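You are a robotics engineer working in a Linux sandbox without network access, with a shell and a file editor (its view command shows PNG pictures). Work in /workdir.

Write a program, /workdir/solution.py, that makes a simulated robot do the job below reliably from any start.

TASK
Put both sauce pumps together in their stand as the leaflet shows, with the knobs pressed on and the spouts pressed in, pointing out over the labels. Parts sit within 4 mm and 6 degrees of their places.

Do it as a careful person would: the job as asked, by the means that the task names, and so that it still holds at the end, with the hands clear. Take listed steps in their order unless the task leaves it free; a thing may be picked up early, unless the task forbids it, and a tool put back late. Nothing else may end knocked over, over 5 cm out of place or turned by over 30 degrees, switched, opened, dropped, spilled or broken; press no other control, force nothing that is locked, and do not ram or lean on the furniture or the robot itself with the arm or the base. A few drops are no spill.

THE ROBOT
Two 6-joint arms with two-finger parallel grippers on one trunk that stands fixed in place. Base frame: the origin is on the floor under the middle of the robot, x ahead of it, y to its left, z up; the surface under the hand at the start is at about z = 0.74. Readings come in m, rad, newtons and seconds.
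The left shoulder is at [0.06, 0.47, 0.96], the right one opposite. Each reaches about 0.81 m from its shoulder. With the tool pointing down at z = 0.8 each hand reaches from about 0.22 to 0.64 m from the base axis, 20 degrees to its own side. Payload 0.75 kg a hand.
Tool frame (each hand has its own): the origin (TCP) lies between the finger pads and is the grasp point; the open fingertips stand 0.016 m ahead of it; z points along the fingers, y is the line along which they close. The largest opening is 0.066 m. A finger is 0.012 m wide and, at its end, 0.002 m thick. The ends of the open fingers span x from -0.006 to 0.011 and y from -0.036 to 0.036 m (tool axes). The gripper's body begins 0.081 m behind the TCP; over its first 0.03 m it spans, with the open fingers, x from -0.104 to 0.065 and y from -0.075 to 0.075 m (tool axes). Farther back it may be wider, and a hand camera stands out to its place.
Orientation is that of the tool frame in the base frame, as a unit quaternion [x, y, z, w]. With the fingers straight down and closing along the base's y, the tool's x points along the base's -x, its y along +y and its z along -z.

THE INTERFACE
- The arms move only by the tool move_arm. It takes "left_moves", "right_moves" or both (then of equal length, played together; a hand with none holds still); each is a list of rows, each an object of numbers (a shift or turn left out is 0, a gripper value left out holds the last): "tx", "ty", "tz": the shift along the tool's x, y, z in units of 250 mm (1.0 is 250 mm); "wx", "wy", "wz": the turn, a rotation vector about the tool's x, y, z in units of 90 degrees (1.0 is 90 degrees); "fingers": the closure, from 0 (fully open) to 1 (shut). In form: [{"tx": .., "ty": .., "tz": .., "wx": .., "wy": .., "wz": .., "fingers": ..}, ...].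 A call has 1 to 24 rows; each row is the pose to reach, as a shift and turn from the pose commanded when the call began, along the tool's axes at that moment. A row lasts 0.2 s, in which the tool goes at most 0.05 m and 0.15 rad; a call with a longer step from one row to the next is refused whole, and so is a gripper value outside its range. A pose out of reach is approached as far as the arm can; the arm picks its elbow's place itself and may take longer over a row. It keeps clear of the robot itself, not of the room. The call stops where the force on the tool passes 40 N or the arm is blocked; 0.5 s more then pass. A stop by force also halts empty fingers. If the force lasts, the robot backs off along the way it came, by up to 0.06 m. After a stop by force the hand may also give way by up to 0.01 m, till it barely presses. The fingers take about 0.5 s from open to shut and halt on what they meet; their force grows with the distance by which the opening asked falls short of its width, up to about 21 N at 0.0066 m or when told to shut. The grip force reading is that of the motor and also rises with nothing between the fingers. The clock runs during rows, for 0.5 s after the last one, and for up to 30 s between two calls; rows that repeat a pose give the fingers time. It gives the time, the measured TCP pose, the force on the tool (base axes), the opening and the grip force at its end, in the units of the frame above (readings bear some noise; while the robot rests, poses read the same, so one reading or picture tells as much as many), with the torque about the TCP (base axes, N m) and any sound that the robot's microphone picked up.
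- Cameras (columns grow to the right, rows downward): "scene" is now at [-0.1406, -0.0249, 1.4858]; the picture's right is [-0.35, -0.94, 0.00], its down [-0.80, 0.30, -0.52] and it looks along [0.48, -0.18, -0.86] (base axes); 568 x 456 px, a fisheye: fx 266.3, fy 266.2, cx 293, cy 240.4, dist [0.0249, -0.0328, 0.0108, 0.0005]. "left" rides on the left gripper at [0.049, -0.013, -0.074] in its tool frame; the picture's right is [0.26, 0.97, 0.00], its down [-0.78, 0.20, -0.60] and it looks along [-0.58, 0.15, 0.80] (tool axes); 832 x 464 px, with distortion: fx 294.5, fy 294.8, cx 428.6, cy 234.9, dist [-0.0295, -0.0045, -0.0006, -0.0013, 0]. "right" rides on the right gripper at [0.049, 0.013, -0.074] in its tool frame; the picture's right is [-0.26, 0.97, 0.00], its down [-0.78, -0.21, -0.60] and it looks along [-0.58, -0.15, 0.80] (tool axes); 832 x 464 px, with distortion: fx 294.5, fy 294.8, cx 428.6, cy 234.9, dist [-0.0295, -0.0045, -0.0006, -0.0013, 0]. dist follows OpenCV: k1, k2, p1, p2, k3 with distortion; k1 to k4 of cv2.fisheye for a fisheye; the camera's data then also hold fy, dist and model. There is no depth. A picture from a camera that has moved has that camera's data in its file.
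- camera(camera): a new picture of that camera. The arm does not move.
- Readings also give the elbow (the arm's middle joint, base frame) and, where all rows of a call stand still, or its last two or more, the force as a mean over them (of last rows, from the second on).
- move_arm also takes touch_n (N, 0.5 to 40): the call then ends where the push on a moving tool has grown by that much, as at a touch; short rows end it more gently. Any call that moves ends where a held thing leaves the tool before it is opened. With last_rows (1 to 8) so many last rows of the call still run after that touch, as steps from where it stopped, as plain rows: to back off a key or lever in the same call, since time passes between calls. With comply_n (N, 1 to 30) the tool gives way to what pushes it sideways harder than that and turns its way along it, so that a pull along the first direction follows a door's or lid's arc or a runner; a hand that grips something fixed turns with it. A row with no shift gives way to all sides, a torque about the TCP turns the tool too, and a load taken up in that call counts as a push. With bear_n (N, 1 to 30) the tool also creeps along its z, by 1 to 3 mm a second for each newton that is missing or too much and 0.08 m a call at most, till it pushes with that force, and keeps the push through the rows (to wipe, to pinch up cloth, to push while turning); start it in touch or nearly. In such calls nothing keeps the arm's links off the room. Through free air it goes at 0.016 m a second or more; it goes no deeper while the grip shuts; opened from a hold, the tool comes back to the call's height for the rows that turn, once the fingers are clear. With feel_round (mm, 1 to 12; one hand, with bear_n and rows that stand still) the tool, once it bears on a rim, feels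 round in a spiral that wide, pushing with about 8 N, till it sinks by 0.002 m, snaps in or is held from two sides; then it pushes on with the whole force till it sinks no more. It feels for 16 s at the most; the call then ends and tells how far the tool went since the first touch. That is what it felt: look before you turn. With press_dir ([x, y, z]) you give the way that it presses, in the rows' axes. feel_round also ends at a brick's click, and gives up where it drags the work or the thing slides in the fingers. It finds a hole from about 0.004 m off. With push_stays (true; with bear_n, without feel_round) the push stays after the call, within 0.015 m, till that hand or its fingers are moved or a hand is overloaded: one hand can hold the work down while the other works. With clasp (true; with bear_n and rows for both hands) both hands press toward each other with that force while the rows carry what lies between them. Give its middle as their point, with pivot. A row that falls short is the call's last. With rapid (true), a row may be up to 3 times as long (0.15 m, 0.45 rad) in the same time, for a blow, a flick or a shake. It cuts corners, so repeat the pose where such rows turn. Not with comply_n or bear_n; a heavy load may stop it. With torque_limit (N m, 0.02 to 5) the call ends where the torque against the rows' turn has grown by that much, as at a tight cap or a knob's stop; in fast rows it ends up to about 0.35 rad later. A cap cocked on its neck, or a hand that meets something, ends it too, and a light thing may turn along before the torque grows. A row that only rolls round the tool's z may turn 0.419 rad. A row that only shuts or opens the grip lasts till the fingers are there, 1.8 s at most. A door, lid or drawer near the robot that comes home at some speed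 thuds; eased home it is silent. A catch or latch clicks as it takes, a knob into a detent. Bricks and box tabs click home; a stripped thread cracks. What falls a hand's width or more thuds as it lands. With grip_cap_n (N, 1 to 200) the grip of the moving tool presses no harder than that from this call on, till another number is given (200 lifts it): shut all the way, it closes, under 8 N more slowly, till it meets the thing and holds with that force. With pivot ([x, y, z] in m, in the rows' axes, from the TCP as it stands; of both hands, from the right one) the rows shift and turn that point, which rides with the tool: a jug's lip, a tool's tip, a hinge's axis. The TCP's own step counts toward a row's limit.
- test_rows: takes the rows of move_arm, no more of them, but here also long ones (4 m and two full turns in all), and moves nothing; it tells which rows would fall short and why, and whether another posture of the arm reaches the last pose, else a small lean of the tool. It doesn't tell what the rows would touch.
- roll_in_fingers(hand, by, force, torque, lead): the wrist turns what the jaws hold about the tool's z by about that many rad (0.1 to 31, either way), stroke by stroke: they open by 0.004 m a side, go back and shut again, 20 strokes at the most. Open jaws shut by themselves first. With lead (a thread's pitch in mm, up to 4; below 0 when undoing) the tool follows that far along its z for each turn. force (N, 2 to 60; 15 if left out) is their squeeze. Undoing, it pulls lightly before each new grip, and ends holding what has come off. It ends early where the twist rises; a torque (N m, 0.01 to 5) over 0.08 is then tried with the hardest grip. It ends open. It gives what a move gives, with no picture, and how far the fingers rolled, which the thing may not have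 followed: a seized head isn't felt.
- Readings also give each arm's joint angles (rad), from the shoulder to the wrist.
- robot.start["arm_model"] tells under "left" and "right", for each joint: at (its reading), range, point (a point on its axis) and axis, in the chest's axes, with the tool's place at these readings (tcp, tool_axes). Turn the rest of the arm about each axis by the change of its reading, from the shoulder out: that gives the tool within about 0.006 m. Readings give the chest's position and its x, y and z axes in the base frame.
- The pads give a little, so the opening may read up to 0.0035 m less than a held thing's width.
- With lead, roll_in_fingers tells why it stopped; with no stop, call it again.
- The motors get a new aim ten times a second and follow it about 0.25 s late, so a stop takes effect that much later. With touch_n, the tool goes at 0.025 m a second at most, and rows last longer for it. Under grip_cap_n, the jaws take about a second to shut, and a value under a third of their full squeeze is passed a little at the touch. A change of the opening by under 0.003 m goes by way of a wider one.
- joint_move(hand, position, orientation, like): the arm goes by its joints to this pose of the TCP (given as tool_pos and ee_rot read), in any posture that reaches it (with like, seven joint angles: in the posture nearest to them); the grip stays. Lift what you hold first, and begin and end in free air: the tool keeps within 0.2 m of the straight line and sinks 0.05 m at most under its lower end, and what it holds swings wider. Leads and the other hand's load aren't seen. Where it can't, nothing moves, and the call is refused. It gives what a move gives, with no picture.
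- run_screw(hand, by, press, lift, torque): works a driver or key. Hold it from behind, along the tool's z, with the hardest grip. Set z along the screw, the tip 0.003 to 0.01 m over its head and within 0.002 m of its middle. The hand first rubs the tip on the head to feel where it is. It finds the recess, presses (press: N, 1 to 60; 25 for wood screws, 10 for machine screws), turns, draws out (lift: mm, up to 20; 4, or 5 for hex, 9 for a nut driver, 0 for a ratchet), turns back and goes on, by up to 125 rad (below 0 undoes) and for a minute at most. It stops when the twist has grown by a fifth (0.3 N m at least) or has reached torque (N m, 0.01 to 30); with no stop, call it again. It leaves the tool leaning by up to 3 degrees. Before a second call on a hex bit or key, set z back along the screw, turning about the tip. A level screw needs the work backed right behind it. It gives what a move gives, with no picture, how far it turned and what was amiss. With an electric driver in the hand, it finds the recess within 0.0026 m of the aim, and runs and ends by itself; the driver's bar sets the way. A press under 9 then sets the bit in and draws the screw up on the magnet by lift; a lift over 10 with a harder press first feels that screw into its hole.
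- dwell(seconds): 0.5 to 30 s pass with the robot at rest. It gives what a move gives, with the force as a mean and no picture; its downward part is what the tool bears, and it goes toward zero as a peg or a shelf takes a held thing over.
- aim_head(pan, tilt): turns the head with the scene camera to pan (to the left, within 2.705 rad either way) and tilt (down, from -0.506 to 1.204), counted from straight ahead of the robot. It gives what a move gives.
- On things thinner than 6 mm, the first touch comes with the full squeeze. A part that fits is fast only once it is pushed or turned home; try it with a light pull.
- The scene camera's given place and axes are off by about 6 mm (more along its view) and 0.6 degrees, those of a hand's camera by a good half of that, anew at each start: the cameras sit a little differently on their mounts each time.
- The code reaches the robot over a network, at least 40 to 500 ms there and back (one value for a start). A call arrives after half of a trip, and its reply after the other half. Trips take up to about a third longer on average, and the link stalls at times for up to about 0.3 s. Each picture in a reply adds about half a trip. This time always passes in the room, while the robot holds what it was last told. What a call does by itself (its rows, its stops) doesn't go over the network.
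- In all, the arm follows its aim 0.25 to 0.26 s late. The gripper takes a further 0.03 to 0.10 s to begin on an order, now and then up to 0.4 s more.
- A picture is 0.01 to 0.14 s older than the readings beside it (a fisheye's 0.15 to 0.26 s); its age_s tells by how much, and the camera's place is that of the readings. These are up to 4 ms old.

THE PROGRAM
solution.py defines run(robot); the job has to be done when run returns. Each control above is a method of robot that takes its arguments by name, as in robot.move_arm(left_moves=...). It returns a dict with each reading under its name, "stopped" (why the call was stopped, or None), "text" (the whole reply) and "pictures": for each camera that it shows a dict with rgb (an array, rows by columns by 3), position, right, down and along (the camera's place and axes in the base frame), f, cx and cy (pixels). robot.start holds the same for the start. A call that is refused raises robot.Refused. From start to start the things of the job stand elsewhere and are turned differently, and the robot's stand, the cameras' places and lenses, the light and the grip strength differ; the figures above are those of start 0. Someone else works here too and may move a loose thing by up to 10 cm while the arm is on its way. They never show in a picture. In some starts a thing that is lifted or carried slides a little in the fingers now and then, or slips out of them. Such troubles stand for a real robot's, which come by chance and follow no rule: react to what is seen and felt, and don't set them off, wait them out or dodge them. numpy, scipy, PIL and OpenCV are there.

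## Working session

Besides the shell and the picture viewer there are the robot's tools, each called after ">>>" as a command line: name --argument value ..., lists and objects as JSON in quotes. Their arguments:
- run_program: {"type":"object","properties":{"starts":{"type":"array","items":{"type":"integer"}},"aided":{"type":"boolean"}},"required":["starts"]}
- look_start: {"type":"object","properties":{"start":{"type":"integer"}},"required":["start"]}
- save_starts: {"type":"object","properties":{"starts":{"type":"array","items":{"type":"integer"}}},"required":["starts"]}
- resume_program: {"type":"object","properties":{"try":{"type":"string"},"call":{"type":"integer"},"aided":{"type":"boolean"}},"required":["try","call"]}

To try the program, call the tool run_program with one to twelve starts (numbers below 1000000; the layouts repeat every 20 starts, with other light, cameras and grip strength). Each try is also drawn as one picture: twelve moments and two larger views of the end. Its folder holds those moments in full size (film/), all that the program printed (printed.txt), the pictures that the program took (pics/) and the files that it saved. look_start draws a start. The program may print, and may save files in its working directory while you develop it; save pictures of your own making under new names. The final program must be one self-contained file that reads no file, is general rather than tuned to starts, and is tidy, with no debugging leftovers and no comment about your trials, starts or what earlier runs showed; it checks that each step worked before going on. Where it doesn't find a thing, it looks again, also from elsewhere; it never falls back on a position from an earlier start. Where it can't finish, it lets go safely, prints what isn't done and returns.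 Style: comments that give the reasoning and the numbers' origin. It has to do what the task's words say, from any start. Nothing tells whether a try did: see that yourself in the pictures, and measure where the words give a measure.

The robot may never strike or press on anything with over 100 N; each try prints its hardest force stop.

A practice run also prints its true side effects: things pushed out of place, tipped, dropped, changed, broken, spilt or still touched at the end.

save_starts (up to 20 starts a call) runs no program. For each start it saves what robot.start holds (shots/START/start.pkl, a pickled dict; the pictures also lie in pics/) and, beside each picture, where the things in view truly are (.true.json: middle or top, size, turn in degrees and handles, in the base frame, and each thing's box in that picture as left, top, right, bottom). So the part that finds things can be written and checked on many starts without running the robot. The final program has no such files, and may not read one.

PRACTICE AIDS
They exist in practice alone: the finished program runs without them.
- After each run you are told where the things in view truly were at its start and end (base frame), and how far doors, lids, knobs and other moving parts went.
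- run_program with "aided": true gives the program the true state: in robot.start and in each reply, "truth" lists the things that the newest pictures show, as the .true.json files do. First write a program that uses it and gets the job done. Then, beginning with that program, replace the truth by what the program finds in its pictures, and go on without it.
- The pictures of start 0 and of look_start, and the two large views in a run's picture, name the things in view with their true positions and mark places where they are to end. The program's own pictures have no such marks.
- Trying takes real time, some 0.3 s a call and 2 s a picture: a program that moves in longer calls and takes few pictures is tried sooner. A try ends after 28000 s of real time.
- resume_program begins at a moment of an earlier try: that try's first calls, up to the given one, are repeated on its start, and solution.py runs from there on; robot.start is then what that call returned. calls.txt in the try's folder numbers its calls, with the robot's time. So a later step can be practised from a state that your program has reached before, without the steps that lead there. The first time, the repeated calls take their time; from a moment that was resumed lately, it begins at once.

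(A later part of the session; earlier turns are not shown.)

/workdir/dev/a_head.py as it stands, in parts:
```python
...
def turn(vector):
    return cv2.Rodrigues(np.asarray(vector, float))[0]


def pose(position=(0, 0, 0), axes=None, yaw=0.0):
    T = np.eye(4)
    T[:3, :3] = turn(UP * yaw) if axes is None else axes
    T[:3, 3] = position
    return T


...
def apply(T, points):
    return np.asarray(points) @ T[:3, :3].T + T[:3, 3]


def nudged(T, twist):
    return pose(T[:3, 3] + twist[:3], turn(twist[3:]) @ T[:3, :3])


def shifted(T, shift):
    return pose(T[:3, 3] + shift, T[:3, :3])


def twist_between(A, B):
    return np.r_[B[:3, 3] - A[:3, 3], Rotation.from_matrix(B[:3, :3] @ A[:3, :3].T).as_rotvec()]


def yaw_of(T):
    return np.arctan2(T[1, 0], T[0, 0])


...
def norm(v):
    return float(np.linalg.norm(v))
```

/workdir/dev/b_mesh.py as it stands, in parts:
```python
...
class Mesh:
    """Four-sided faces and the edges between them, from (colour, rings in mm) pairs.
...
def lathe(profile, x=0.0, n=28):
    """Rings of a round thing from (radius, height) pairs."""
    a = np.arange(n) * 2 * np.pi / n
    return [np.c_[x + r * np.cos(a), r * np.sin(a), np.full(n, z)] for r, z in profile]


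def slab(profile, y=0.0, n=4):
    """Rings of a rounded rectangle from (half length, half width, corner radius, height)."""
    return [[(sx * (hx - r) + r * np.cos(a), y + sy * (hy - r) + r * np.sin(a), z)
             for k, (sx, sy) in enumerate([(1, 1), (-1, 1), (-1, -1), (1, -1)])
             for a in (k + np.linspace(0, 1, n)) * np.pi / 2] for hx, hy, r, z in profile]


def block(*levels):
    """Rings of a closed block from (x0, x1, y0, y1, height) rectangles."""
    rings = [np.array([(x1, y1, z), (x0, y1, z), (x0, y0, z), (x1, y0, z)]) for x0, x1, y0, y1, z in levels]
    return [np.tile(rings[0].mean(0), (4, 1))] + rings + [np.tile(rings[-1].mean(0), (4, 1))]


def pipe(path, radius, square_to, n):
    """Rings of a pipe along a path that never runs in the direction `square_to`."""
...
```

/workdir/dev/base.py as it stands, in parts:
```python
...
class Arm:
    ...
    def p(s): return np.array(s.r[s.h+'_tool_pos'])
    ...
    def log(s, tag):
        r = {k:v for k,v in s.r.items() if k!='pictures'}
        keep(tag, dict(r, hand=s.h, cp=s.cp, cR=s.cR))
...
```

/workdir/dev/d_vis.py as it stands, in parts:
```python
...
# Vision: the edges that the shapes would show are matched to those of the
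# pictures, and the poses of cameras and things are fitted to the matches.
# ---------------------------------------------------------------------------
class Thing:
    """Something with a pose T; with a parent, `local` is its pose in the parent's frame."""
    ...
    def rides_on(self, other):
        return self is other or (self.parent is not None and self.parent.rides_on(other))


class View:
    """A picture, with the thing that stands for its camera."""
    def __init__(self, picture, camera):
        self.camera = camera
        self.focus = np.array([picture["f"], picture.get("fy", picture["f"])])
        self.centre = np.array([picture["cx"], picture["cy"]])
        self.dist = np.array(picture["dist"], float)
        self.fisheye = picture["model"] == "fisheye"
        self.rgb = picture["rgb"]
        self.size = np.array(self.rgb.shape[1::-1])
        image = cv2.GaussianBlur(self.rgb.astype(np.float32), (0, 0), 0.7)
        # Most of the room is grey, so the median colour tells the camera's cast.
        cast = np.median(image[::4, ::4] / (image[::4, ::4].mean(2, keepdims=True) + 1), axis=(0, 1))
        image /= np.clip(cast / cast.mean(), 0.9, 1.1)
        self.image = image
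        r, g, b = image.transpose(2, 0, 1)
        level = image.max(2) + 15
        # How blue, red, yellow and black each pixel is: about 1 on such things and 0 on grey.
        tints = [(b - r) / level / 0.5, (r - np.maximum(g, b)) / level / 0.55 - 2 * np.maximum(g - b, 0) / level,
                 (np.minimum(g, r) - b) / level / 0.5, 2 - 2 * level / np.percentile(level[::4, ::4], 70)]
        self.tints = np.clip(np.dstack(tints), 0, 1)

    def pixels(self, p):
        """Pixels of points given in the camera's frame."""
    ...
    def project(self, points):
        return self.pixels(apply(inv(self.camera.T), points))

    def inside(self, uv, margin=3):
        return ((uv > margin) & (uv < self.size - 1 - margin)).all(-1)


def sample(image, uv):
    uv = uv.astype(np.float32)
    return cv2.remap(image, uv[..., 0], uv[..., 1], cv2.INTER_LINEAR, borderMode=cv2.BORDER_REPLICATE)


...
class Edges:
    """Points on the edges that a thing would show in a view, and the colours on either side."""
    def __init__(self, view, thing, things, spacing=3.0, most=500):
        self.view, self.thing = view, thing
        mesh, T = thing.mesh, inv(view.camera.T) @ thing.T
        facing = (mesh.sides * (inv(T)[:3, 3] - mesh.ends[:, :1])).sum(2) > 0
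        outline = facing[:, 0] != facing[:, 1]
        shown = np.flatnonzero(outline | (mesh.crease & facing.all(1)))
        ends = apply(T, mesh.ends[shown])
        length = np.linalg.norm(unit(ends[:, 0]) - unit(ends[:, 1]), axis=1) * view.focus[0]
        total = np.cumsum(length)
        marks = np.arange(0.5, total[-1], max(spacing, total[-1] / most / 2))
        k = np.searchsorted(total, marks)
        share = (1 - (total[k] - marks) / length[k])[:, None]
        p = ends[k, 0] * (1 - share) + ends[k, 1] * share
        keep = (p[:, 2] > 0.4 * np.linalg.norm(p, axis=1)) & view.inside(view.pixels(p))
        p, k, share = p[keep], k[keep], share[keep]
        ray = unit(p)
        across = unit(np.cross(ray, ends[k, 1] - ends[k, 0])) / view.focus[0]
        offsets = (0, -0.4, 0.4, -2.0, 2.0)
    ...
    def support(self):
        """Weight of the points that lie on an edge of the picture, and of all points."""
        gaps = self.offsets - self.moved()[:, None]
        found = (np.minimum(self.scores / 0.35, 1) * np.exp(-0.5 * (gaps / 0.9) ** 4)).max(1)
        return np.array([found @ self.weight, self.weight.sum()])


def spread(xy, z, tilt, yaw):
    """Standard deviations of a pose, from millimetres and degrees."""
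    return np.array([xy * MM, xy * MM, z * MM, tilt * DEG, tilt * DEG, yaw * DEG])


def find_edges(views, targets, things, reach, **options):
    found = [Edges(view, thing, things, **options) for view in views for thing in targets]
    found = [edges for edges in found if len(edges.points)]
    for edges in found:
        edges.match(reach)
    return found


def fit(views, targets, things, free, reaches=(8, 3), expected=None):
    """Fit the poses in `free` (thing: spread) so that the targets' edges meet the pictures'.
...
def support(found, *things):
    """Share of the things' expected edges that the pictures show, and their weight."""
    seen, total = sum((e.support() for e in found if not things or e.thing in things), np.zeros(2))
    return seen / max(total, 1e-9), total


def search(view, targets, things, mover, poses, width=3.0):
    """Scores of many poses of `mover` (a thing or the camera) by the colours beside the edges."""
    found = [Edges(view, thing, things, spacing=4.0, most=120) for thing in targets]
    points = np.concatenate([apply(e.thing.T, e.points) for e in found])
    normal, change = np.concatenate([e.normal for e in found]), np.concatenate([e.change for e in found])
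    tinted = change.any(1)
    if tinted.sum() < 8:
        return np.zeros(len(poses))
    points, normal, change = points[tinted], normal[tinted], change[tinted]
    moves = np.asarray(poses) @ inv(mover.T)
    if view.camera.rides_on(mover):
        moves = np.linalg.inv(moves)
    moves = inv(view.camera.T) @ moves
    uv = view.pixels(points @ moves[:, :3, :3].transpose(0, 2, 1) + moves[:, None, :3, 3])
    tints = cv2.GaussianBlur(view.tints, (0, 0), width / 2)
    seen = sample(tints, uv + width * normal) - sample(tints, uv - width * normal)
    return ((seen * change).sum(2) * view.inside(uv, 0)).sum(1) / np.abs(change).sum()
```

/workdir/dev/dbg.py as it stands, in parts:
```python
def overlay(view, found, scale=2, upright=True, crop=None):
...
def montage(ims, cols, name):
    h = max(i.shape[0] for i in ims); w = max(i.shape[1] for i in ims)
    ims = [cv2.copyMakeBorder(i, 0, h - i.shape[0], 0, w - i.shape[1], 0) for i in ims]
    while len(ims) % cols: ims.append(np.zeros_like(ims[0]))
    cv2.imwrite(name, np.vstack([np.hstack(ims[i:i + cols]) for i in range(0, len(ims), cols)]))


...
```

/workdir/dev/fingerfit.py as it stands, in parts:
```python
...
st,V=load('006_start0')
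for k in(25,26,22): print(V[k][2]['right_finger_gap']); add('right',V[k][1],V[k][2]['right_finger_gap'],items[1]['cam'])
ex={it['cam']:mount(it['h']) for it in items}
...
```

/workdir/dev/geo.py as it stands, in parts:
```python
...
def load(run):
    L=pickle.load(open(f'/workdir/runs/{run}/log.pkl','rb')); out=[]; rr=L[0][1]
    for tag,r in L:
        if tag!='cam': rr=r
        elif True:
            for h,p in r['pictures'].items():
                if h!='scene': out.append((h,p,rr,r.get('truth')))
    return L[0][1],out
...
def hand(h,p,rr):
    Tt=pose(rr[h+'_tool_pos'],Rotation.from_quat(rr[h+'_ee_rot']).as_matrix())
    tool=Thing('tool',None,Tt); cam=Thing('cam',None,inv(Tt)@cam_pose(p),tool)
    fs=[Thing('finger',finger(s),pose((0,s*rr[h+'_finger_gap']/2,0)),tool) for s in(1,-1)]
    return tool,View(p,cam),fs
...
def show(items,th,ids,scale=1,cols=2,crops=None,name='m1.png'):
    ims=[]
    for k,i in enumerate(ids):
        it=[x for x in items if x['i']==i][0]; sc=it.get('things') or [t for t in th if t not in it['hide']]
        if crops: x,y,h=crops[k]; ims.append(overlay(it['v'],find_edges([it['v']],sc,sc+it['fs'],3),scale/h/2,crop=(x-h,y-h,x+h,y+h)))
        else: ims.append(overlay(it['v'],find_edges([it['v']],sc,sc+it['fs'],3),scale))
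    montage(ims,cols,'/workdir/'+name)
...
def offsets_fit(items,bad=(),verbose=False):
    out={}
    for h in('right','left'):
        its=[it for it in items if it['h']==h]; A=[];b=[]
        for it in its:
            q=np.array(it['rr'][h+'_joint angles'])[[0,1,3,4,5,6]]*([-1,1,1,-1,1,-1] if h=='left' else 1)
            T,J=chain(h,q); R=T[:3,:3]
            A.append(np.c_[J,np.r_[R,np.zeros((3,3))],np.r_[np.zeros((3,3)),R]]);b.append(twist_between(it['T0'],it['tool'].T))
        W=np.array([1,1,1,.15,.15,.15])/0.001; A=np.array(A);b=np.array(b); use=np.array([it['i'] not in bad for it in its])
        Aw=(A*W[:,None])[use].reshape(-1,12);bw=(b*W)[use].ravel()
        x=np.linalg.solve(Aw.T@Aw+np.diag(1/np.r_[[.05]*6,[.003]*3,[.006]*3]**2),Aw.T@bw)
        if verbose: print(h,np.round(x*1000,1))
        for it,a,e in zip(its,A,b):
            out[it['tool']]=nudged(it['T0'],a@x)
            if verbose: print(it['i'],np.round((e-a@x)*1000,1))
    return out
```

```bash
cd /workdir; export OMP_NUM_THREADS=1; cat > dev/c_parts.py <<'E'
# Sizes in mm, measured from close pictures of the parts. Each part's frame has
# its origin in the middle of its foot and z up; x runs away from the labels.

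def tray_mesh(outward):
    """The tray with its nests; the origin is on its floor."""
    rim = slab([(0, 0, 0, -4), (164, 134, 11, -4), (165, 135, 11.5, 8.3), (164, 134, 10.5, 9.8),
                (163, 133, 9.5, 8.3), (162, 132, 8.5, 0), (0, 0, 0, 0)], 5 * outward, n=6)
    ring = lathe([(15.7, -1), (15.7, 10), (12.7, 10), (12.7, 0)])
    tee = lathe([(7.5, -1), (7.5, 12), (0, 12)], n=20)
    socket = lathe([(8.5, -1), (8.5, 11), (0, 11)], 21.5, 20)
    post = lathe([(3.5, -1), (3.5, 39.5), (0, 39.5)], -3.5, 12)
    nests = [("piston", ring), ("ball", tee), ("spout", socket), ("spout", post)]
    return Mesh((BLUE, rim), *[(BLUE, rings + KINDS[kind].nest * [1, outward, 1]) for kind, rings in nests])


def stand_mesh():
    walls = [block((-62, -46, -100, 100, 0), (-62, -46, -100, 100, 46.8), (-62, -61.7, -100, 100, 49.9)),
             block((46, 62, -100, 100, 0), (46, 62, -100, 100, 46.8), (61.7, 62, -100, 100, 49.9)),
             block((-46, 46, -21, 21, 0), (-46, 46, -21, 21, 45.8), (-46, 46, -18.2, 18.2, 50)),
             block((-46, 46, 79, 100, 0), (-46, 46, 79, 100, 45.8), (-46, 46, 81.8, 100, 50)),
             block((-46, 46, -100, -79, 0), (-46, 46, -100, -79, 45.8), (-46, 46, -100, -81.8, 50)),
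             block((-46, 46, -80, 80, 0), (-46, 46, -80, 80, 8))]
    labels = [(colour, block((-62.2, -61, y, y + 80, 15), (-62.2, -61, y, y + 80, 41)))
              for colour, y in ((RED, 10), (YELLOW, -90))]
    return Mesh(*[(STEEL, wall) for wall in walls], *labels, crease=20 * DEG)


def jar_mesh(colour):
    wall = slab([(0, 0, 0, 0), (45, 28, 3.3, 0), (45, 28, 3.3, 94.2), (44.2, 27.2, 2.5, 95),
                 (42.6, 25.6, 1, 95), (42.6, 25.6, 1, 3), (0, 0, 0, 3)])
    seat = lathe([(21.9, 3), (21.9, 24), (21.1, 24), (16.6, 19.5), (16.6, 4), (0, 4)])
    return Mesh((colour, wall), (colour, seat))


def barrel_mesh(_):
    return Mesh((STEEL, lathe([(0, 0), (13, 0), (15, 2), (15, 88), (14.3, 88), (12.5, 86), (12.5, 10), (0, 10)])))


def ball_mesh(_):
    return Mesh((WHITE, lathe([(8 * np.sin(a), 8 - 8 * np.cos(a)) for a in np.linspace(0, np.pi, 13)], n=24)))


def spring_mesh(_):
    t = np.linspace(0, 1, 113)
    coil = np.c_[10.3 * np.cos(14 * np.pi * t), 10.3 * np.sin(14 * np.pi * t), 1 + 34 * t]
    return Mesh((STEEL, pipe(coil, 0.95, UP, 6)), crease=np.pi)


def piston_mesh(colour):
    return Mesh((colour, lathe([(0, 0), (12, 0), (12, 18), (5.9, 18), (5.9, 71.5), (3.9, 72),
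                                (3.9, 79.7), (2.6, 81), (0, 81)])))


def lid_mesh(_):
    plate = block((-42, 42, -25, 25, 0), (-42, 42, -25, 25, 7), (-46.5, 46.5, -29.5, 29.5, 7),
                  (-46.5, 46.5, -29.5, 29.5, 10.3))
    guide = lathe([(11.9, 9), (11.9, 25), (7.1, 25), (7.1, 10.3)])
    socket = lathe([(8.8, 9), (8.8, 22.3), (6.2, 22.3), (4.6, 20.8), (4.6, 13), (0, 13)], -31.2)
    return Mesh((STEEL, plate), (STEEL, guide), (STEEL, socket))


def spout_mesh(_):
    bend = [(-7 + 7 * np.cos(a), 0, 34.8 + 7 * np.sin(a)) for a in np.linspace(0, np.pi / 2, 5)]
    nozzle = [(-35.8, 0, 41.8), (-38.2, 0, 41.4), (-40.2, 0, 40.2), (-41.7, 0, 38.3), (-46.2, 0, 30.2)]
    stem = lathe([(0, 0), (3.5, 0), (4.5, 1), (4.5, 9), (7.3, 9), (7.3, 25.5), (5.8, 27), (0, 27)], n=24)
    return Mesh((STEEL, stem), (STEEL, pipe([(0, 0, 26)] + bend + nozzle, 4.5, (0, 1, 0), 16)))


def knob_mesh(colour):
    return Mesh((colour, lathe([(0, 0), (8.9, 0), (8.9, 12.8), (16, 12.8), (16, 21.8), (13, 25), (0, 25)])))


class Kind:
    """What there is to know about one kind of part; lengths are given in mm."""

    def __init__(self, mesh, nest, round_, width, grip):
        self.mesh, self.nest, self.round = mesh, np.array(nest, float), round_
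        self.width, self.grip = width * MM, np.array(grip) * MM


# nest: the part's place in a tray (y counts outward); width and grip: what the
# fingertips close on, and where.
KINDS = {
    "jar": Kind(jar_mesh, (85, 75, 0), False, 56, (0, 0, 75)),
    "barrel": Kind(barrel_mesh, (110, 0, 0), True, 30, (0, 0, 74)),
    "ball": Kind(ball_mesh, (-110, -75, 10), True, 16, (0, 0, 5)),
    "spring": Kind(spring_mesh, (-35, -75, 0), True, 22, (0, 0, 22)),
    "piston": Kind(piston_mesh, (100, -75, 0), True, 12, (0, 0, 58)),
    "lid": Kind(lid_mesh, (-60, 75, 0), False, 24, (0, 0, 14)),
    "spout": Kind(spout_mesh, (25.5, -7, 2), False, 14.6, (0, 0, 18)),
    "knob": Kind(knob_mesh, (-100, -7, 0), True, 32, (0, 0, 13)),
}


def finger_meshes(sign):
    """The tip of a finger, and the rest of it, with y counted from its pad."""
    def part(*levels):
        return block(*[(x0, x1, *sorted((sign * y0, sign * y1)), z) for x0, x1, y0, y1, z in levels])
    waist = (-16.4, 18.7, 4.1, 19.5, -30)
    return (Mesh((BLACK, part(waist, (-1.1, 9, 0.1, 1.1, 15.8))[1:]), crease=np.pi),
            Mesh((BLACK, part((-28, 28, 4, 42, -81), (-27, 29, 4, 38, -50), waist))))


def body_mesh():
    """The gripper's housing, its camera and the bracket opposite, in the tool's frame."""
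    boxes = [(-32, 32, -75, 75, -130, -81), (-40, 40, -35, 35, -210, -130),
             (32, 66, -28, 28, -105, -78), (-125, -32, -28, 28, -150, -96)]
    return Mesh(*[(BLACK, block((*box[:4], box[4]), (*box[:4], box[5]))) for box in boxes])


E
sed -i 's/^    "jar": Kind/    "jar": Kind/' dev/c_parts.py
cat > dev/e_arm.py <<'E'
# ---------------------------------------------------------------------------
# The arms. Joints: waist, shoulder, elbow, forearm roll, wrist, hand roll.
# ---------------------------------------------------------------------------

OPEN = 0.066
# Friction holds a joint till its aim leads it by PLAY (rad, either way) about
# a lead of DROOP; both were measured by moving the joints to and fro.
PLAY = np.array([2.7, 15.5, 10.0, 3.0, 4.5, 3.0]) * 1e-3
DROOP = np.array([0.0, -21.0, -9.0, 0.0, 0.0, 0.0]) * 1e-3


class Trouble(Exception):
    """A step did not go as meant."""


def tool_axes(azimuth, lean):
    """Fingers down, then leaning to point along the azimuth, closing level across it."""
    return turn(UP * azimuth) @ turn([0, -lean, 0]) @ np.diag([-1.0, 1.0, -1.0])


def camera_pose(picture):
    u, _, vt = np.linalg.svd(np.transpose([picture["right"], picture["down"], picture["along"]]))
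    return pose(picture["position"], u @ vt)


class Arm:
    """One arm: where its tool truly is, and moves that allow for friction and offsets."""

    def __init__(self, robot, side):
        self.robot, self.side = robot, side
        self.outward = 1 if side == "left" else -1
        model = robot.start["arm_model"][side]
        points = np.array(model["point"] + [model["tcp"]])[[1, 3, 5, 7]]
        self.shoulder = points[0] + robot.start["chest position"]
        self.links = np.linalg.norm(np.diff(points, axis=0), axis=1)
        self.tool = Thing(side + " hand", body_mesh())
        self.tips, self.stubs = zip(*[[Thing("finger", mesh, parent=self.tool) for mesh in finger_meshes(sign)]
                                      for sign in (1, -1)])
        self.offsets = np.zeros(9)  # of the joints' zeros, and of the shoulder's place
        self.rest = np.zeros(6)  # what the offsets left unexplained in the last picture
        self.sightings = []
        self.play, self.lead = PLAY.copy(), np.zeros(6)
        self.opening, self.held = OPEN, None
        self.read(robot.start)
        mount = inv(self.tool.T) @ camera_pose(robot.start["pictures"][side])
        self.camera = Thing(side + " camera", None, mount, self.tool)

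    def forward(self, q):
        """The tool's pose and Jacobian at the joint angles q."""
        T, frames = pose(self.shoulder), []
        for angle, axis, length in zip(q, (2, 1, 1, 2, 1, 2), (0, *self.links[:2], 0, 0, self.links[2])):
            frames.append((T[:3, 3], T[:3, axis]))
            axes = turn(np.eye(3)[axis] * angle)
            T = T @ pose(axes[:, 2] * length, axes)
        places, axes = map(np.array, zip(*frames))
        return T, np.c_[np.cross(axes, T[:3, 3] - places), axes].T

    def wrist(self, T):
        return T[:3, 3] - self.links[2] * T[:3, 2]

    def inverse(self, T):
        """Joint angles for a pose, elbow up; beyond reach, those of the straight arm."""
        w = self.wrist(T) - self.shoulder
        upper, fore = self.links[:2]
        elbow = np.arccos(np.clip((w @ w - upper ** 2 - fore ** 2) / (2 * upper * fore), -1, 1))
        waist = np.arctan2(w[1], w[0])
        shoulder = np.arctan2(norm(w[:2]), w[2]) - np.arctan2(fore * np.sin(elbow), upper + fore * np.cos(elbow))
        M = (turn(UP * waist) @ turn([0, shoulder + elbow, 0])).T @ T[:3, :3]
        return np.array([waist, shoulder, elbow, np.arctan2(M[1, 2], M[0, 2]),
                         np.arccos(np.clip(M[2, 2], -1, 1)), np.arctan2(M[2, 1], -M[2, 0])])

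    def ease(self, T):
        """Smallest margin (rad) to a straight elbow, a straight wrist and the joints' stops."""
        q = self.inverse(T)
        return min(q[2] - 0.42, 1.35 - q[1], q[4] - 0.3, 2.1 - q[4], 1.5 - abs(q[3]), 2.8 - abs(q[5]))

    def modelled(self, q):
        T, J = self.forward(q + self.offsets[:6])
        return shifted(T, self.offsets[6:]), J

    def joints_for(self, T, rest):
        return self.inverse(shifted(nudged(T, -rest), -self.offsets[6:])) - self.offsets[:6]

    def read(self, reply):
        self.reply = reply
        axes = Rotation.from_quat(reply[self.side + "_ee_rot"]).as_matrix()
        self.q = self.inverse(pose(reply[self.side + "_tool_pos"], axes))
        self.gap = reply[self.side + "_finger_gap"]
        self.tool.T = nudged(self.modelled(self.q)[0], self.rest)
        for tip, stub, sign in zip(self.tips, self.stubs, (1, -1)):
            tip.local = stub.local = pose((0, sign * self.gap / 2, 0))

    def learn(self, sightings=None):
        """Fit the offsets to all poses that pictures have shown, the present one last."""
        self.sightings += sightings or [(self.q, self.tool.T)]
        # The offsets explain a pose to about 1.5 mm and 0.4 degrees.
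        weight = 1 / spread(1.5, 1.5, 0.4, 0.4)
        prior = 1 / np.array([0.03] * 3 + [0.07] * 3 + [0.006] * 3)
        for _ in range(2):
            rows, errors = [np.diag(prior)], [-prior * self.offsets]
            for q, seen in self.sightings:
                T, J = self.modelled(q)
                rows.append(np.c_[J, np.eye(6, 3)] * weight[:, None])
                errors.append(twist_between(T, seen) * weight)
            self.offsets += np.linalg.lstsq(np.vstack(rows), np.concatenate(errors), rcond=None)[0]
        q, seen = self.sightings[-1]
        self.rest = twist_between(self.modelled(q)[0], seen)
        self.read(self.reply)

    def jump(self, T):
        """Go by the joints, from any posture."""
        T = self.forward(self.joints_for(T, 0 * self.rest))[0]
        self.rest, self.lead = np.zeros(6), np.zeros(6)
        self.read(self.robot.joint_move(hand=self.side, position=T[:3, 3].tolist(),
                                        orientation=Rotation.from_matrix(T[:3, :3]).as_quat().tolist(),
                                        like=list(self.reply[self.side + "_joint angles"])))

    def between(self, A, B, share):
        """A pose on the way from A to B; the wrist goes straight, and so stays within reach."""
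        axes = turn(twist_between(A, B)[3:] * share) @ A[:3, :3]
        return pose(self.wrist(A) * (1 - share) + self.wrist(B) * share + self.links[2] * axes[:, 2], axes)

    def move(self, *goals, step=0.03, touching=False, **options):
        """Take the tool through the goals, at most `step` a row and slower toward the end."""
        poses = [self.tool.T]
        for goal in goals:
            start, way = poses[-1], twist_between(poses[-1], goal)
            count = int(max(norm(way[:3]) / step, norm(way[3:]) / 0.11)) + 1
            shares = np.arange(1, count + 1) / count
            if goal is goals[-1] and norm(way[:3]) > 0.01 * count:
                shares = np.r_[shares[:-1], 1 - 0.4 / count, 1 - 0.1 / count, 1]
            poses += [self.between(start, goal, share) for share in shares]
        # What a picture showed beyond the offsets holds only near the place where it was taken.
        rests = [self.rest * np.exp(-(norm(twist_between(poses[0], T) * [1, 1, 1, 0.2, 0.2, 0.2]) / 0.15) ** 2)
                 for T in poses[1:]]
        path = [self.joints_for(T, rest) for T, rest in zip(poses[1:], rests)]
        self.rest = rests[-1]
        self.follow(path, touching, **options)

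    def follow(self, path, touching=False, **options):
        """Take the joints along a path, each aim leading by the play in its joint's direction."""
        at, lead, aims = self.q, np.clip(self.lead, -self.play, self.play), []
        for q in path:
            moving = np.abs(q - at) > 0.4e-3
            ahead = np.where(moving, np.sign(q - at) * self.play, lead)
            if not aims and (np.abs(ahead - lead) > self.play).any():
                aims.append(at + 0.15 * lead + 0.85 * ahead)  # all joints then set off together
            at, lead = np.where(moving, q, at), ahead
            aims.append(at + lead)
        self.aim(aims + aims[-1:], **options)
        if not touching:
            # In free air the lead is known, which keeps errors in the aim from adding up.
            self.lead = np.where(np.abs(lead) < self.play, np.clip(self.lead, -self.play, self.play), lead)

    def aim(self, aims, **options):
        """Give the motors these aims, one row each, with more rows where a step is too long."""
        start = self.forward(self.q + self.lead + DROOP)[0]
        poses = [start]
        for aim in aims:
            A, B = poses[-1], self.forward(aim + DROOP)[0]
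            way = twist_between(A, B)
            count = int(max(norm(way[:3]) / 0.048, norm(way[3:]) / 0.145)) + 1
            poses += [nudged(A, way * (k + 1) / count) for k in range(count)]
        for first in range(0, len(poses) - 1, 24):
            steps = [twist_between(np.eye(4), inv(poses[first]) @ T) for T in poses[first + 1:first + 25]]
            rows = [dict(zip(("tx", "ty", "tz", "wx", "wy", "wz"), (step / np.repeat([0.25, np.pi / 2], 3)).tolist()),
                         fingers=1 - self.opening / OPEN) for step in steps]
            self.read(self.robot.move_arm(**{self.side + "_moves": rows}, **options))
            if self.reply["stopped"]:
                self.lead = np.zeros(6)
                raise Trouble(self.reply["stopped"])
        self.lead = aims[-1] - self.q

    def fingers(self, opening):
        self.opening = float(np.clip(opening, 0, OPEN))
        self.aim([self.q + self.lead] * 2)

    def view(self):
        return View(self.robot.camera(camera=self.side)["pictures"][self.side], self.camera)


E
python3 - <<'E'
s=open('/workdir/dev/d_vis.py').read()
i=s.index('def search(')
s=s[:i]+'''def search(view, targets, things, mover, poses, width=3.0):
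    """Scores of many poses of `mover` (a thing or the camera), which must differ little in turn.

    Edges between colours score by the change of tint across them, others by their contrast."""
    found = [Edges(view, thing, things, spacing=4.0, most=100) for thing in targets]
    points = np.concatenate([apply(e.thing.T, e.points) for e in found])
    if len(points) < 8:
        return np.zeros(len(poses))
    normal, change, weight = (np.concatenate([getattr(e, name) for e in found]) for name in ("normal", "change", "weight"))
    change = change / np.maximum(np.abs(change).sum(1, keepdims=True), 1)
    tinted = change.any(1)
    tints = cv2.GaussianBlur(view.tints, (0, 0), width / 2)
    shades = cv2.GaussianBlur(np.log(view.image.mean(2) + 25), (0, 0), width / 3)
    moves = np.asarray(poses) @ inv(mover.T)
    if view.camera.rides_on(mover):
        moves = np.linalg.inv(moves)
    scores = []
    for some in np.array_split(inv(view.camera.T) @ moves, len(moves) // 2000 + 1):
        uv = view.pixels(points @ some[:, :3, :3].transpose(0, 2, 1) + some[:, None, :3, 3])
        agreed = ((sample(tints, uv + width * normal) - sample(tints, uv - width * normal)) * change).sum(2)
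        across, along = (np.abs(sample(shades, uv + step) - sample(shades, uv - step))
                         for step in (normal * width / 2, normal[:, ::-1] * [width / 2, -width / 2]))
        contrast = (across - along) / (across + along + 0.1)
        scores.append((np.where(tinted, agreed, contrast) * view.inside(uv, 0)) @ weight / weight.sum())
    return np.concatenate(scores)


def grid(*ranges):
    """All combinations of values within each (half width, step) of zero."""
    axes = [np.arange(-(half // step), half // step + 1) * step for half, step in ranges]
    return np.stack(np.meshgrid(*axes, indexing="ij"), -1).reshape(-1, len(axes))


'''
open('/workdir/dev/d_vis.py','w').write(s)
E
cat > dev/f_bench.py <<'E'
# ---------------------------------------------------------------------------
# The bench: what stands where, kept up to date by looking.
# ---------------------------------------------------------------------------

TABLE = 0.74
COLOURS = {"left": ("red", RED), "right": ("yellow", YELLOW)}  # the leaflet: ketchup on the left
OTHER = {"left": "right", "right": "left"}


class Part(Thing):
    """A part of the pump on one side of the stand."""

    def __init__(self, kind, side, tray):
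        self.kind, self.side, self.tray = kind, side, tray
        self.facts = KINDS[kind]
        colour_name, colour = COLOURS[side]
        outward = 1 if tray.name.startswith("left") else -1
        super().__init__(f"{kind} of the {colour_name} pump", self.facts.mesh(colour),
                         pose(self.facts.nest * [1, outward, 1] * MM), tray)


class Bench:
    def __init__(self, robot):
        self.robot = robot
        self.arms = {side: Arm(robot, side) for side in COLOURS}
        self.trays = {side: Thing(side + " tray", tray_mesh(arm.outward)) for side, arm in self.arms.items()}
        self.stand = Thing("stand", stand_mesh())
        # Pistons and knobs come in the tray of the other pump's jar.
        self.parts = {(kind, side): Part(kind, side, self.trays[OTHER[side] if kind in ("piston", "knob") else side])
                      for kind in KINDS for side in COLOURS}

    def fixtures(self):
        return [*self.trays.values(), self.stand, *self.parts.values()]

    def things(self):
        return self.fixtures() + [t for arm in self.arms.values() for t in (arm.tool, *arm.tips, *arm.stubs)]

    def scene_view(self):
        picture = self.robot.camera(camera="scene")["pictures"]["scene"]
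        return View(picture, Thing("scene camera", None, camera_pose(picture)))

    def find_trays(self, view):
        """The trays are the two large blue patches on the table."""
        spots = grid((0.35, 0.003), (0.65, 0.003)) + [0.6, 0]
        shape = (len(np.unique(spots[:, 0])), -1)
        uv = view.project(np.c_[spots, np.full(len(spots), TABLE + 8 * MM)]).reshape(*shape, 2)
        blue = (sample(view.tints[..., 0], uv) > 0.5).astype(np.uint8)
        blue = cv2.morphologyEx(blue, cv2.MORPH_OPEN, np.ones((3, 3)))
        _, labels, stats, _ = cv2.connectedComponentsWithStats(blue)
        large = np.argsort(-stats[1:, cv2.CC_STAT_AREA])[:2] + 1
        # At least a third of a tray's 330 x 270 mm must show.
        if len(large) < 2 or stats[large[1], cv2.CC_STAT_AREA] * 0.003 ** 2 < 0.03:
            raise Trouble("the trays are not in view")
        patches = sorted((spots[labels.ravel() == k] for k in large), key=lambda p: -p[:, 1].mean())
        for (side, tray), patch in zip(self.trays.items(), patches):
            middle, _, angle = cv2.minAreaRect(patch.astype(np.float32))
            tray.T = pose((*middle, TABLE + 4 * MM), yaw=((angle + 45) % 90 - 45) * DEG)
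            tray.T = tray.T @ pose((0, -5 * MM * self.arms[side].outward, 0))

    def find_stand(self, view):
        """Try the stand all over the table between the trays; its labels mark its front."""
        middle = (self.trays["left"].at + self.trays["right"].at) / 2
        best = []
        for yaw in np.arange(-60, 61, 6) * DEG:
            self.stand.T = pose((*middle[:2], TABLE), yaw=yaw)
            poses = np.tile(self.stand.T, (len(grid((0.24, 0.006), (0.16, 0.006))), 1, 1))
            poses[:, :2, 3] += grid((0.24, 0.006), (0.16, 0.006))
            scores = search(view, [self.stand], [self.stand], self.stand, poses, width=2.0)
            best.append((scores.max(), poses[scores.argmax()]))
        self.stand.T = max(best, key=lambda pair: pair[0])[1]
        found, _ = fit([view], [self.stand], self.things(), {self.stand: spread(6, 0.01, 0.01, 5)}, (4, 2))
        if support(found)[0] < 0.4:
            raise Trouble("the stand is not in view")

    def calibrate(self, arm, view):
        """Find how the camera sits on its mount from the open fingertips in its picture."""
        camera, tips, given = arm.camera, list(arm.tips), arm.camera.local
        poses = [camera.parent.T @ shifted(given, shift) for shift in grid(*[(9 * MM, 1.5 * MM)] * 3)]
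        camera.T = poses[search(view, tips, tips, camera, poses, width=4.0).argmax()]
        found, _ = fit([view], tips, tips, {camera: spread(3, 3, 0.35, 0.35)}, (10, 5, 3), {camera: given})
        if support(found)[0] < 0.6:
            raise Trouble(f"the {arm.side} camera does not show its fingers")

    def orient(self, arm, view, targets, turns=9.0):
        """Find a hand that may be several degrees off: its joints' zeros are not yet known."""
        T = arm.tool.T
        for half, step, width in ((turns, 1.5, 6.0), (2.0, 0.5, 3.0)):
            axes = arm.camera.T[:3, :3]
            poses = [nudged(arm.camera.T, np.r_[0, 0, 0, axes @ angles * DEG])
                     for angles in grid((half, step), (half, step), (half, 2 * step))]
            best = poses[search(view, targets, self.things(), arm.camera, poses, width).argmax()]
            arm.tool.T = best @ inv(arm.camera.local)
        return fit([view], targets, self.things(), {arm.tool: spread(12, 12, 5, 5)}, (12, 6, 3), {arm.tool: T})[0]

    def survey(self):
        """Find trays and stand from the head, then closely with the hands, which also places these."""
        for arm in self.arms.values():
            arm.jump(pose(arm.shoulder + [0.28, 0, 0.04], tool_axes(0, 0)))
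        # From the head, the middle of the table lies 0.85 rad below level.
        self.robot.aim_head(pan=0.0, tilt=0.85)
        scene = self.scene_view()
        self.find_trays(scene)
        trays = list(self.trays.values())
        fit([scene], trays + list(self.parts.values()), self.things()[:2] + self.things()[3:],
            {tray: spread(10, 0.01, 0.01, 5) for tray in trays}, (6, 3))
        self.find_stand(scene)

        views, sightings = [], {side: [] for side in self.arms}
        for side, arm in self.arms.items():
            tray = self.trays[side]
            own = [tray] + [part for part in self.parts.values() if part.tray is tray]
            arm.move(pose((*(tray.at[:2] - [0.12, 0]), 0.98), tool_axes(0, 0)))
            view = arm.view()
            self.calibrate(arm, view)
            found = self.orient(arm, view, own)
            if support(found)[0] < 0.4:
                raise Trouble(f"the {side} camera does not show its tray")
            for over_stand in (False, True):
                if over_stand:
                    arm.move(pose((0.38, self.stand.at[1] + 0.1 * arm.outward, 0.96), tool_axes(-0.3 * arm.outward, 0.1)))
                    view = arm.view()
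                    self.orient(arm, view, self.fixtures(), turns=3.0)
                arm.learn()
                # The picture keeps a tool of its own, for the fit of all pictures together.
                view.camera = Thing("camera", None, arm.camera.local, Thing("tool", None, arm.tool.T))
                view.hand = [Thing("finger", t.mesh, t.local, view.camera.parent) for t in arm.tips + arm.stubs]
                views.append(view)
                sightings[side].append((arm.q, view.camera.parent))
            arm.move(pose((0.36, tray.at[1], 0.99), tool_axes(0, 0)))
        free = {view.camera.parent: spread(8, 8, 2, 2) for view in views} | {scene.camera: spread(8, 8, 0.6, 0.6)}
        free |= {thing: spread(8, 0.01, 0.01, 2) for thing in trays + [self.stand]}
        found, _ = fit(views + [scene], self.fixtures(), self.fixtures(), free, (8, 4, 3))
        for side, arm in self.arms.items():
            arm.sightings = []
            arm.learn([(q, tool.T) for q, tool in sightings[side]])
            arm.rest = np.zeros(6)
            arm.read(arm.reply)
        return views + [scene], found


E
python3 - <<'E'
s=open('/workdir/dev/d_vis.py').read()
s=s.replace("""        self.camera = camera
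        self.focus""","""        self.camera, self.hand = camera, []
        self.focus""")
s=s.replace("found = [Edges(view, thing, things, **options) for view in views for thing in targets]","found = [Edges(view, thing, things + view.hand, **options) for view in views for thing in targets]")
s=s.replace("""        marks = np.arange(0.5, total[-1], max(spacing, total[-1] / most / 2))""","""        marks = np.arange(0.0, total[-1], max(spacing, total[-1] / most / 2))""")
open('/workdir/dev/d_vis.py','w').write(s)
E
cat > /tmp/t.py <<'E'
import pickle,time,json
for f in ['a_head','b_mesh','c_parts','d_vis','e_arm','f_bench','dbg']: exec(open(f'/workdir/dev/{f}.py').read())
np.set_printoptions(precision=3, suppress=True, linewidth=200)
class R: pass
ims=[]
for i in range(20):
    r=R(); r.start=pickle.load(open(f'shots/{i}/start.pkl','rb')); t0=time.time()
    b=Bench(r); p=r.start['pictures']['scene']; v=View(p,Thing('c',None,camera_pose(p)))
    tr={t['name']:t for t in json.load(open(f'shots/{i}/pics/000_scene.true.json'))['things']}
    try:
        b.find_trays(v); trays=list(b.trays.values())
        fit([v], trays + list(b.parts.values()), b.things()[:2] + b.things()[3:],{tray: spread(10, 0.01, 0.01, 5) for tray in trays}, (6, 3))
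        b.find_stand(v)
    except Trouble as e: print(e)
    out=[]
    for n,t in(('pump stand',b.stand),('red jar',b.parts['jar','left']),('yellow jar',b.parts['jar','right'])):
        if n in tr: out.append((np.round((t.at[:2]-tr[n]['centre'][:2])*1000).tolist(),round(yaw_of(t.T)/DEG-tr[n]['yaw']-90)))
    f=find_edges([v],b.fixtures(),b.things(),3)
    print(i,out,'%.2f %.1fs'%(support(f,b.stand)[0],time.time()-t0))
    if i<6: ims.append(overlay(v,f,2)[200:700,200:1000])
montage(ims,2,'m1.png')
E
python3 /tmp/t.py
```

```text
0 [([-20.0, 5.0], -1), ([-14.0, 2.0], 0), ([-23.0, 11.0], -1)] 0.60 4.4s
1 [([6.0, 15.0], 0), ([3.0, 20.0], 1), ([2.0, 16.0], 0)] 0.71 3.9s
2 [([8.0, -7.0], 1), ([6.0, -9.0], 0), ([10.0, -10.0], 0)] 0.65 3.9s
3 [([3.0, -8.0], 0), ([1.0, -9.0], 0), ([3.0, -10.0], 0)] 0.74 3.8s
4 [([-10.0, 1.0], 0), ([-4.0, -4.0], 0), ([-11.0, 2.0], -1)] 0.56 3.8s
5 [([8.0, 9.0], 1), ([7.0, 10.0], 0), ([12.0, 7.0], 1)] 0.67 3.8s
6 [([9.0, 10.0], 0), ([14.0, 12.0], 0), ([10.0, 9.0], 0)] 0.69 3.6s
7 [([3.0, 14.0], 1), ([0.0, 14.0], 0), ([9.0, 14.0], 1)] 0.54 3.9s
8 [([8.0, 9.0], -1), ([8.0, 14.0], 0), ([3.0, 8.0], 0)] 0.68 4.0s
9 [([9.0, 0.0], 0), ([10.0, -1.0], 0), ([5.0, 0.0], 0)] 0.65 4.1s
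10 [([8.0, 0.0], 0), ([-20.0, 0.0], 0), ([6.0, 0.0], 1)] 0.69 4.3s
11 [([-2.0, 1.0], 0), ([-35.0, 1.0], 0), ([-4.0, -2.0], 0)] 0.63 5.2s
12 [([-3.0, -5.0], 0), ([-0.0, -6.0], -1), ([-9.0, -6.0], 0)] 0.66 4.2s
13 [([4.0, 11.0], 0), ([4.0, 11.0], 0), ([5.0, 11.0], 0)] 0.61 4.0s
14 [([10.0, 5.0], 0), ([13.0, 6.0], 0), ([5.0, 7.0], 0)] 0.62 4.1s
15 [([-5.0, -2.0], 0), ([-34.0, -2.0], 0), ([-8.0, -2.0], 0)] 0.67 3.9s
16 [([21.0, 5.0], 0), ([23.0, 1.0], -1), ([17.0, 3.0], -1)] 0.65 4.3s
17 [([-18.0, 5.0], 0), ([-22.0, 2.0], 0), ([-16.0, 7.0], 0)] 0.64 4.5s
18 [([0.0, -3.0], -1), ([-1.0, -0.0], 0), ([2.0, -4.0], 1)] 0.68 4.8s
19 [([-1.0, 7.0], 1), ([-34.0, 3.0], 0), ([-2.0, 7.0], 0)] 0.54 4.5s
```

```bash
cd /workdir; ls; ls -la dev; wc -l dev/*.py; cat dev/a_head.py dev/b_mesh.py
```

```text
dev
m1.png
m2.png
m3.png
pics
runs
shots
solution.py
start0
total 120
drwxr-xr-x 2 agent agent  4096 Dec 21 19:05 .
drwxr-xr-x 7 agent agent  4096 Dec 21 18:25 ..
-rw-r--r-- 1 agent agent  1449 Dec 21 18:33 a_head.py
-rw-r--r-- 1 agent agent  3095 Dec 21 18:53 b_mesh.py
-rw-r--r-- 1 agent agent  3247 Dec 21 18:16 base.py
-rw-r--r-- 1 agent agent  5389 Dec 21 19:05 c_parts.py
-rw-r--r-- 1 agent agent   679 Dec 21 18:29 crop.py
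-rw-r--r-- 1 agent agent 14531 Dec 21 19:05 d_vis.py
-rw-r--r-- 1 agent agent  1386 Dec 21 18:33 dbg.py
-rw-r--r-- 1 agent agent  1382 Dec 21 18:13 e1.py
-rw-r--r-- 1 agent agent  1335 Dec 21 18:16 e2.py
-rw-r--r-- 1 agent agent  2186 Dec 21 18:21 e3.py
-rw-r--r-- 1 agent agent  9404 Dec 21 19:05 e_arm.py
-rw-r--r-- 1 agent agent  7809 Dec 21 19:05 f_bench.py
-rw-r--r-- 1 agent agent  1939 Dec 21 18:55 fingerfit.py
-rw-r--r-- 1 agent agent 10205 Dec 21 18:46 geo.py
-rw-r--r-- 1 agent agent   699 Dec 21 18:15 mont.py
-rw-r--r-- 1 agent agent  6221 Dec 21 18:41 state2.pkl
-rw-r--r-- 1 agent agent  6385 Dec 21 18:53 state3.pkl
   64 dev/a_head.py
   62 dev/b_mesh.py
   71 dev/base.py
  110 dev/c_parts.py
   12 dev/crop.py
  282 dev/d_vis.py
   29 dev/dbg.py
   32 dev/e1.py
   34 dev/e2.py
   56 dev/e3.py
  181 dev/e_arm.py
  140 dev/f_bench.py
   32 dev/fingerfit.py
  152 dev/geo.py
   14 dev/mont.py
 1271 total
import cv2
import numpy as np
from scipy.spatial.transform import Rotation

MM = 0.001
DEG = np.pi / 180
UP = np.array([0.0, 0.0, 1.0])


# ---------------------------------------------------------------------------
# Poses: 4 x 4 matrices. A twist is a shift and a rotation vector, both along
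# the axes of the outer frame, the turn being about the pose's own origin.
# ---------------------------------------------------------------------------

def turn(vector):
    return cv2.Rodrigues(np.asarray(vector, float))[0]


def pose(position=(0, 0, 0), axes=None, yaw=0.0):
    T = np.eye(4)
    T[:3, :3] = turn(UP * yaw) if axes is None else axes
    T[:3, 3] = position
    return T


def inv(T):
    return pose(-T[:3, :3].T @ T[:3, 3], T[:3, :3].T)


def apply(T, points):
    return np.asarray(points) @ T[:3, :3].T + T[:3, 3]


def nudged(T, twist):
    return pose(T[:3, 3] + twist[:3], turn(twist[3:]) @ T[:3, :3])


def shifted(T, shift):
    return pose(T[:3, 3] + shift, T[:3, :3])


def twist_between(A, B):
    return np.r_[B[:3, 3] - A[:3, 3], Rotation.from_matrix(B[:3, :3] @ A[:3, :3].T).as_rotvec()]


def yaw_of(T):
    return np.arctan2(T[1, 0], T[0, 0])


def tilt_of(T):
    return np.arccos(np.clip(T[2, 2], -1, 1))


def wrap(angle):
    return (angle + np.pi) % (2 * np.pi) - np.pi


def unit(v):
    return v / np.maximum(np.linalg.norm(v, axis=-1, keepdims=True), 1e-15)


def norm(v):
    return float(np.linalg.norm(v))

# ---------------------------------------------------------------------------
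# Shapes. Every thing is a set of skins, each stretched over a stack of rings.
# ---------------------------------------------------------------------------

GREY, BLUE, RED, YELLOW, BLACK, STEEL, WHITE = range(7)


class Mesh:
    """Four-sided faces and the edges between them, from (colour, rings in mm) pairs.

    Rings run anticlockwise and are stacked up the outside and down the inside."""

    def __init__(self, *skins, crease=32 * DEG):
        quads, normals, colours, ends, sides = [], [], [], [], []
        for colour, rings in skins:
            a = np.asarray(rings, float) * MM
            b = np.roll(a, -1, axis=1)
            q = np.stack([a[:-1], b[:-1], b[1:], a[1:]], axis=2)
            n = unit(np.cross(q[:, :, 2] - q[:, :, 0], q[:, :, 3] - q[:, :, 1]))
            quads.append(q.reshape(-1, 4, 3))
            normals.append(n.reshape(-1, 3))
            colours.append(np.full(n.shape[0] * n.shape[1], colour))
            ends += [np.stack([a[:-1], a[1:]], 2), np.stack([a[1:-1], b[1:-1]], 2)]
            sides += [np.stack([n, np.roll(n, 1, axis=1)], 2), np.stack([n[:-1], n[1:]], 2)]
        self.quads, self.normals, self.colours = map(np.concatenate, (quads, normals, colours))
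        self.ends = np.concatenate([e.reshape(-1, 2, 3) for e in ends])
        self.sides = np.concatenate([s.reshape(-1, 2, 3) for s in sides])
        self.crease = (self.sides[:, 0] * self.sides[:, 1]).sum(1) < np.cos(crease)
        self.corners = self.quads[:, 0]
        self.middle = (self.corners.min(0) + self.corners.max(0)) / 2
        self.radius = np.linalg.norm(self.quads - self.middle, axis=2).max()


def lathe(profile, x=0.0, n=28):
    """Rings of a round thing from (radius, height) pairs."""
    a = np.arange(n) * 2 * np.pi / n
    return [np.c_[x + r * np.cos(a), r * np.sin(a), np.full(n, z)] for r, z in profile]


def slab(profile, y=0.0, n=4):
    """Rings of a rounded rectangle from (half length, half width, corner radius, height)."""
    return [[(sx * (hx - r) + r * np.cos(a), y + sy * (hy - r) + r * np.sin(a), z)
             for k, (sx, sy) in enumerate([(1, 1), (-1, 1), (-1, -1), (1, -1)])
             for a in (k + np.linspace(0, 1, n)) * np.pi / 2] for hx, hy, r, z in profile]


def block(*levels):
    """Rings of a closed block from (x0, x1, y0, y1, height) rectangles."""
    rings = [np.array([(x1, y1, z), (x0, y1, z), (x0, y0, z), (x1, y0, z)]) for x0, x1, y0, y1, z in levels]
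    return [np.tile(rings[0].mean(0), (4, 1))] + rings + [np.tile(rings[-1].mean(0), (4, 1))]


def pipe(path, radius, square_to, n):
    """Rings of a pipe along a path that never runs in the direction `square_to`."""
    path = np.array(path, float)
    ahead = unit(np.gradient(path, axis=0))
    first = unit(np.cross(square_to, ahead))
    a = np.arange(n)[:, None] * 2 * np.pi / n
    rings = [p + radius * (np.cos(a) * u + np.sin(a) * np.cross(t, u)) for p, t, u in zip(path, ahead, first)]
    return [np.tile(path[0], (n, 1))] + rings + [np.tile(path[-1], (n, 1))]
```

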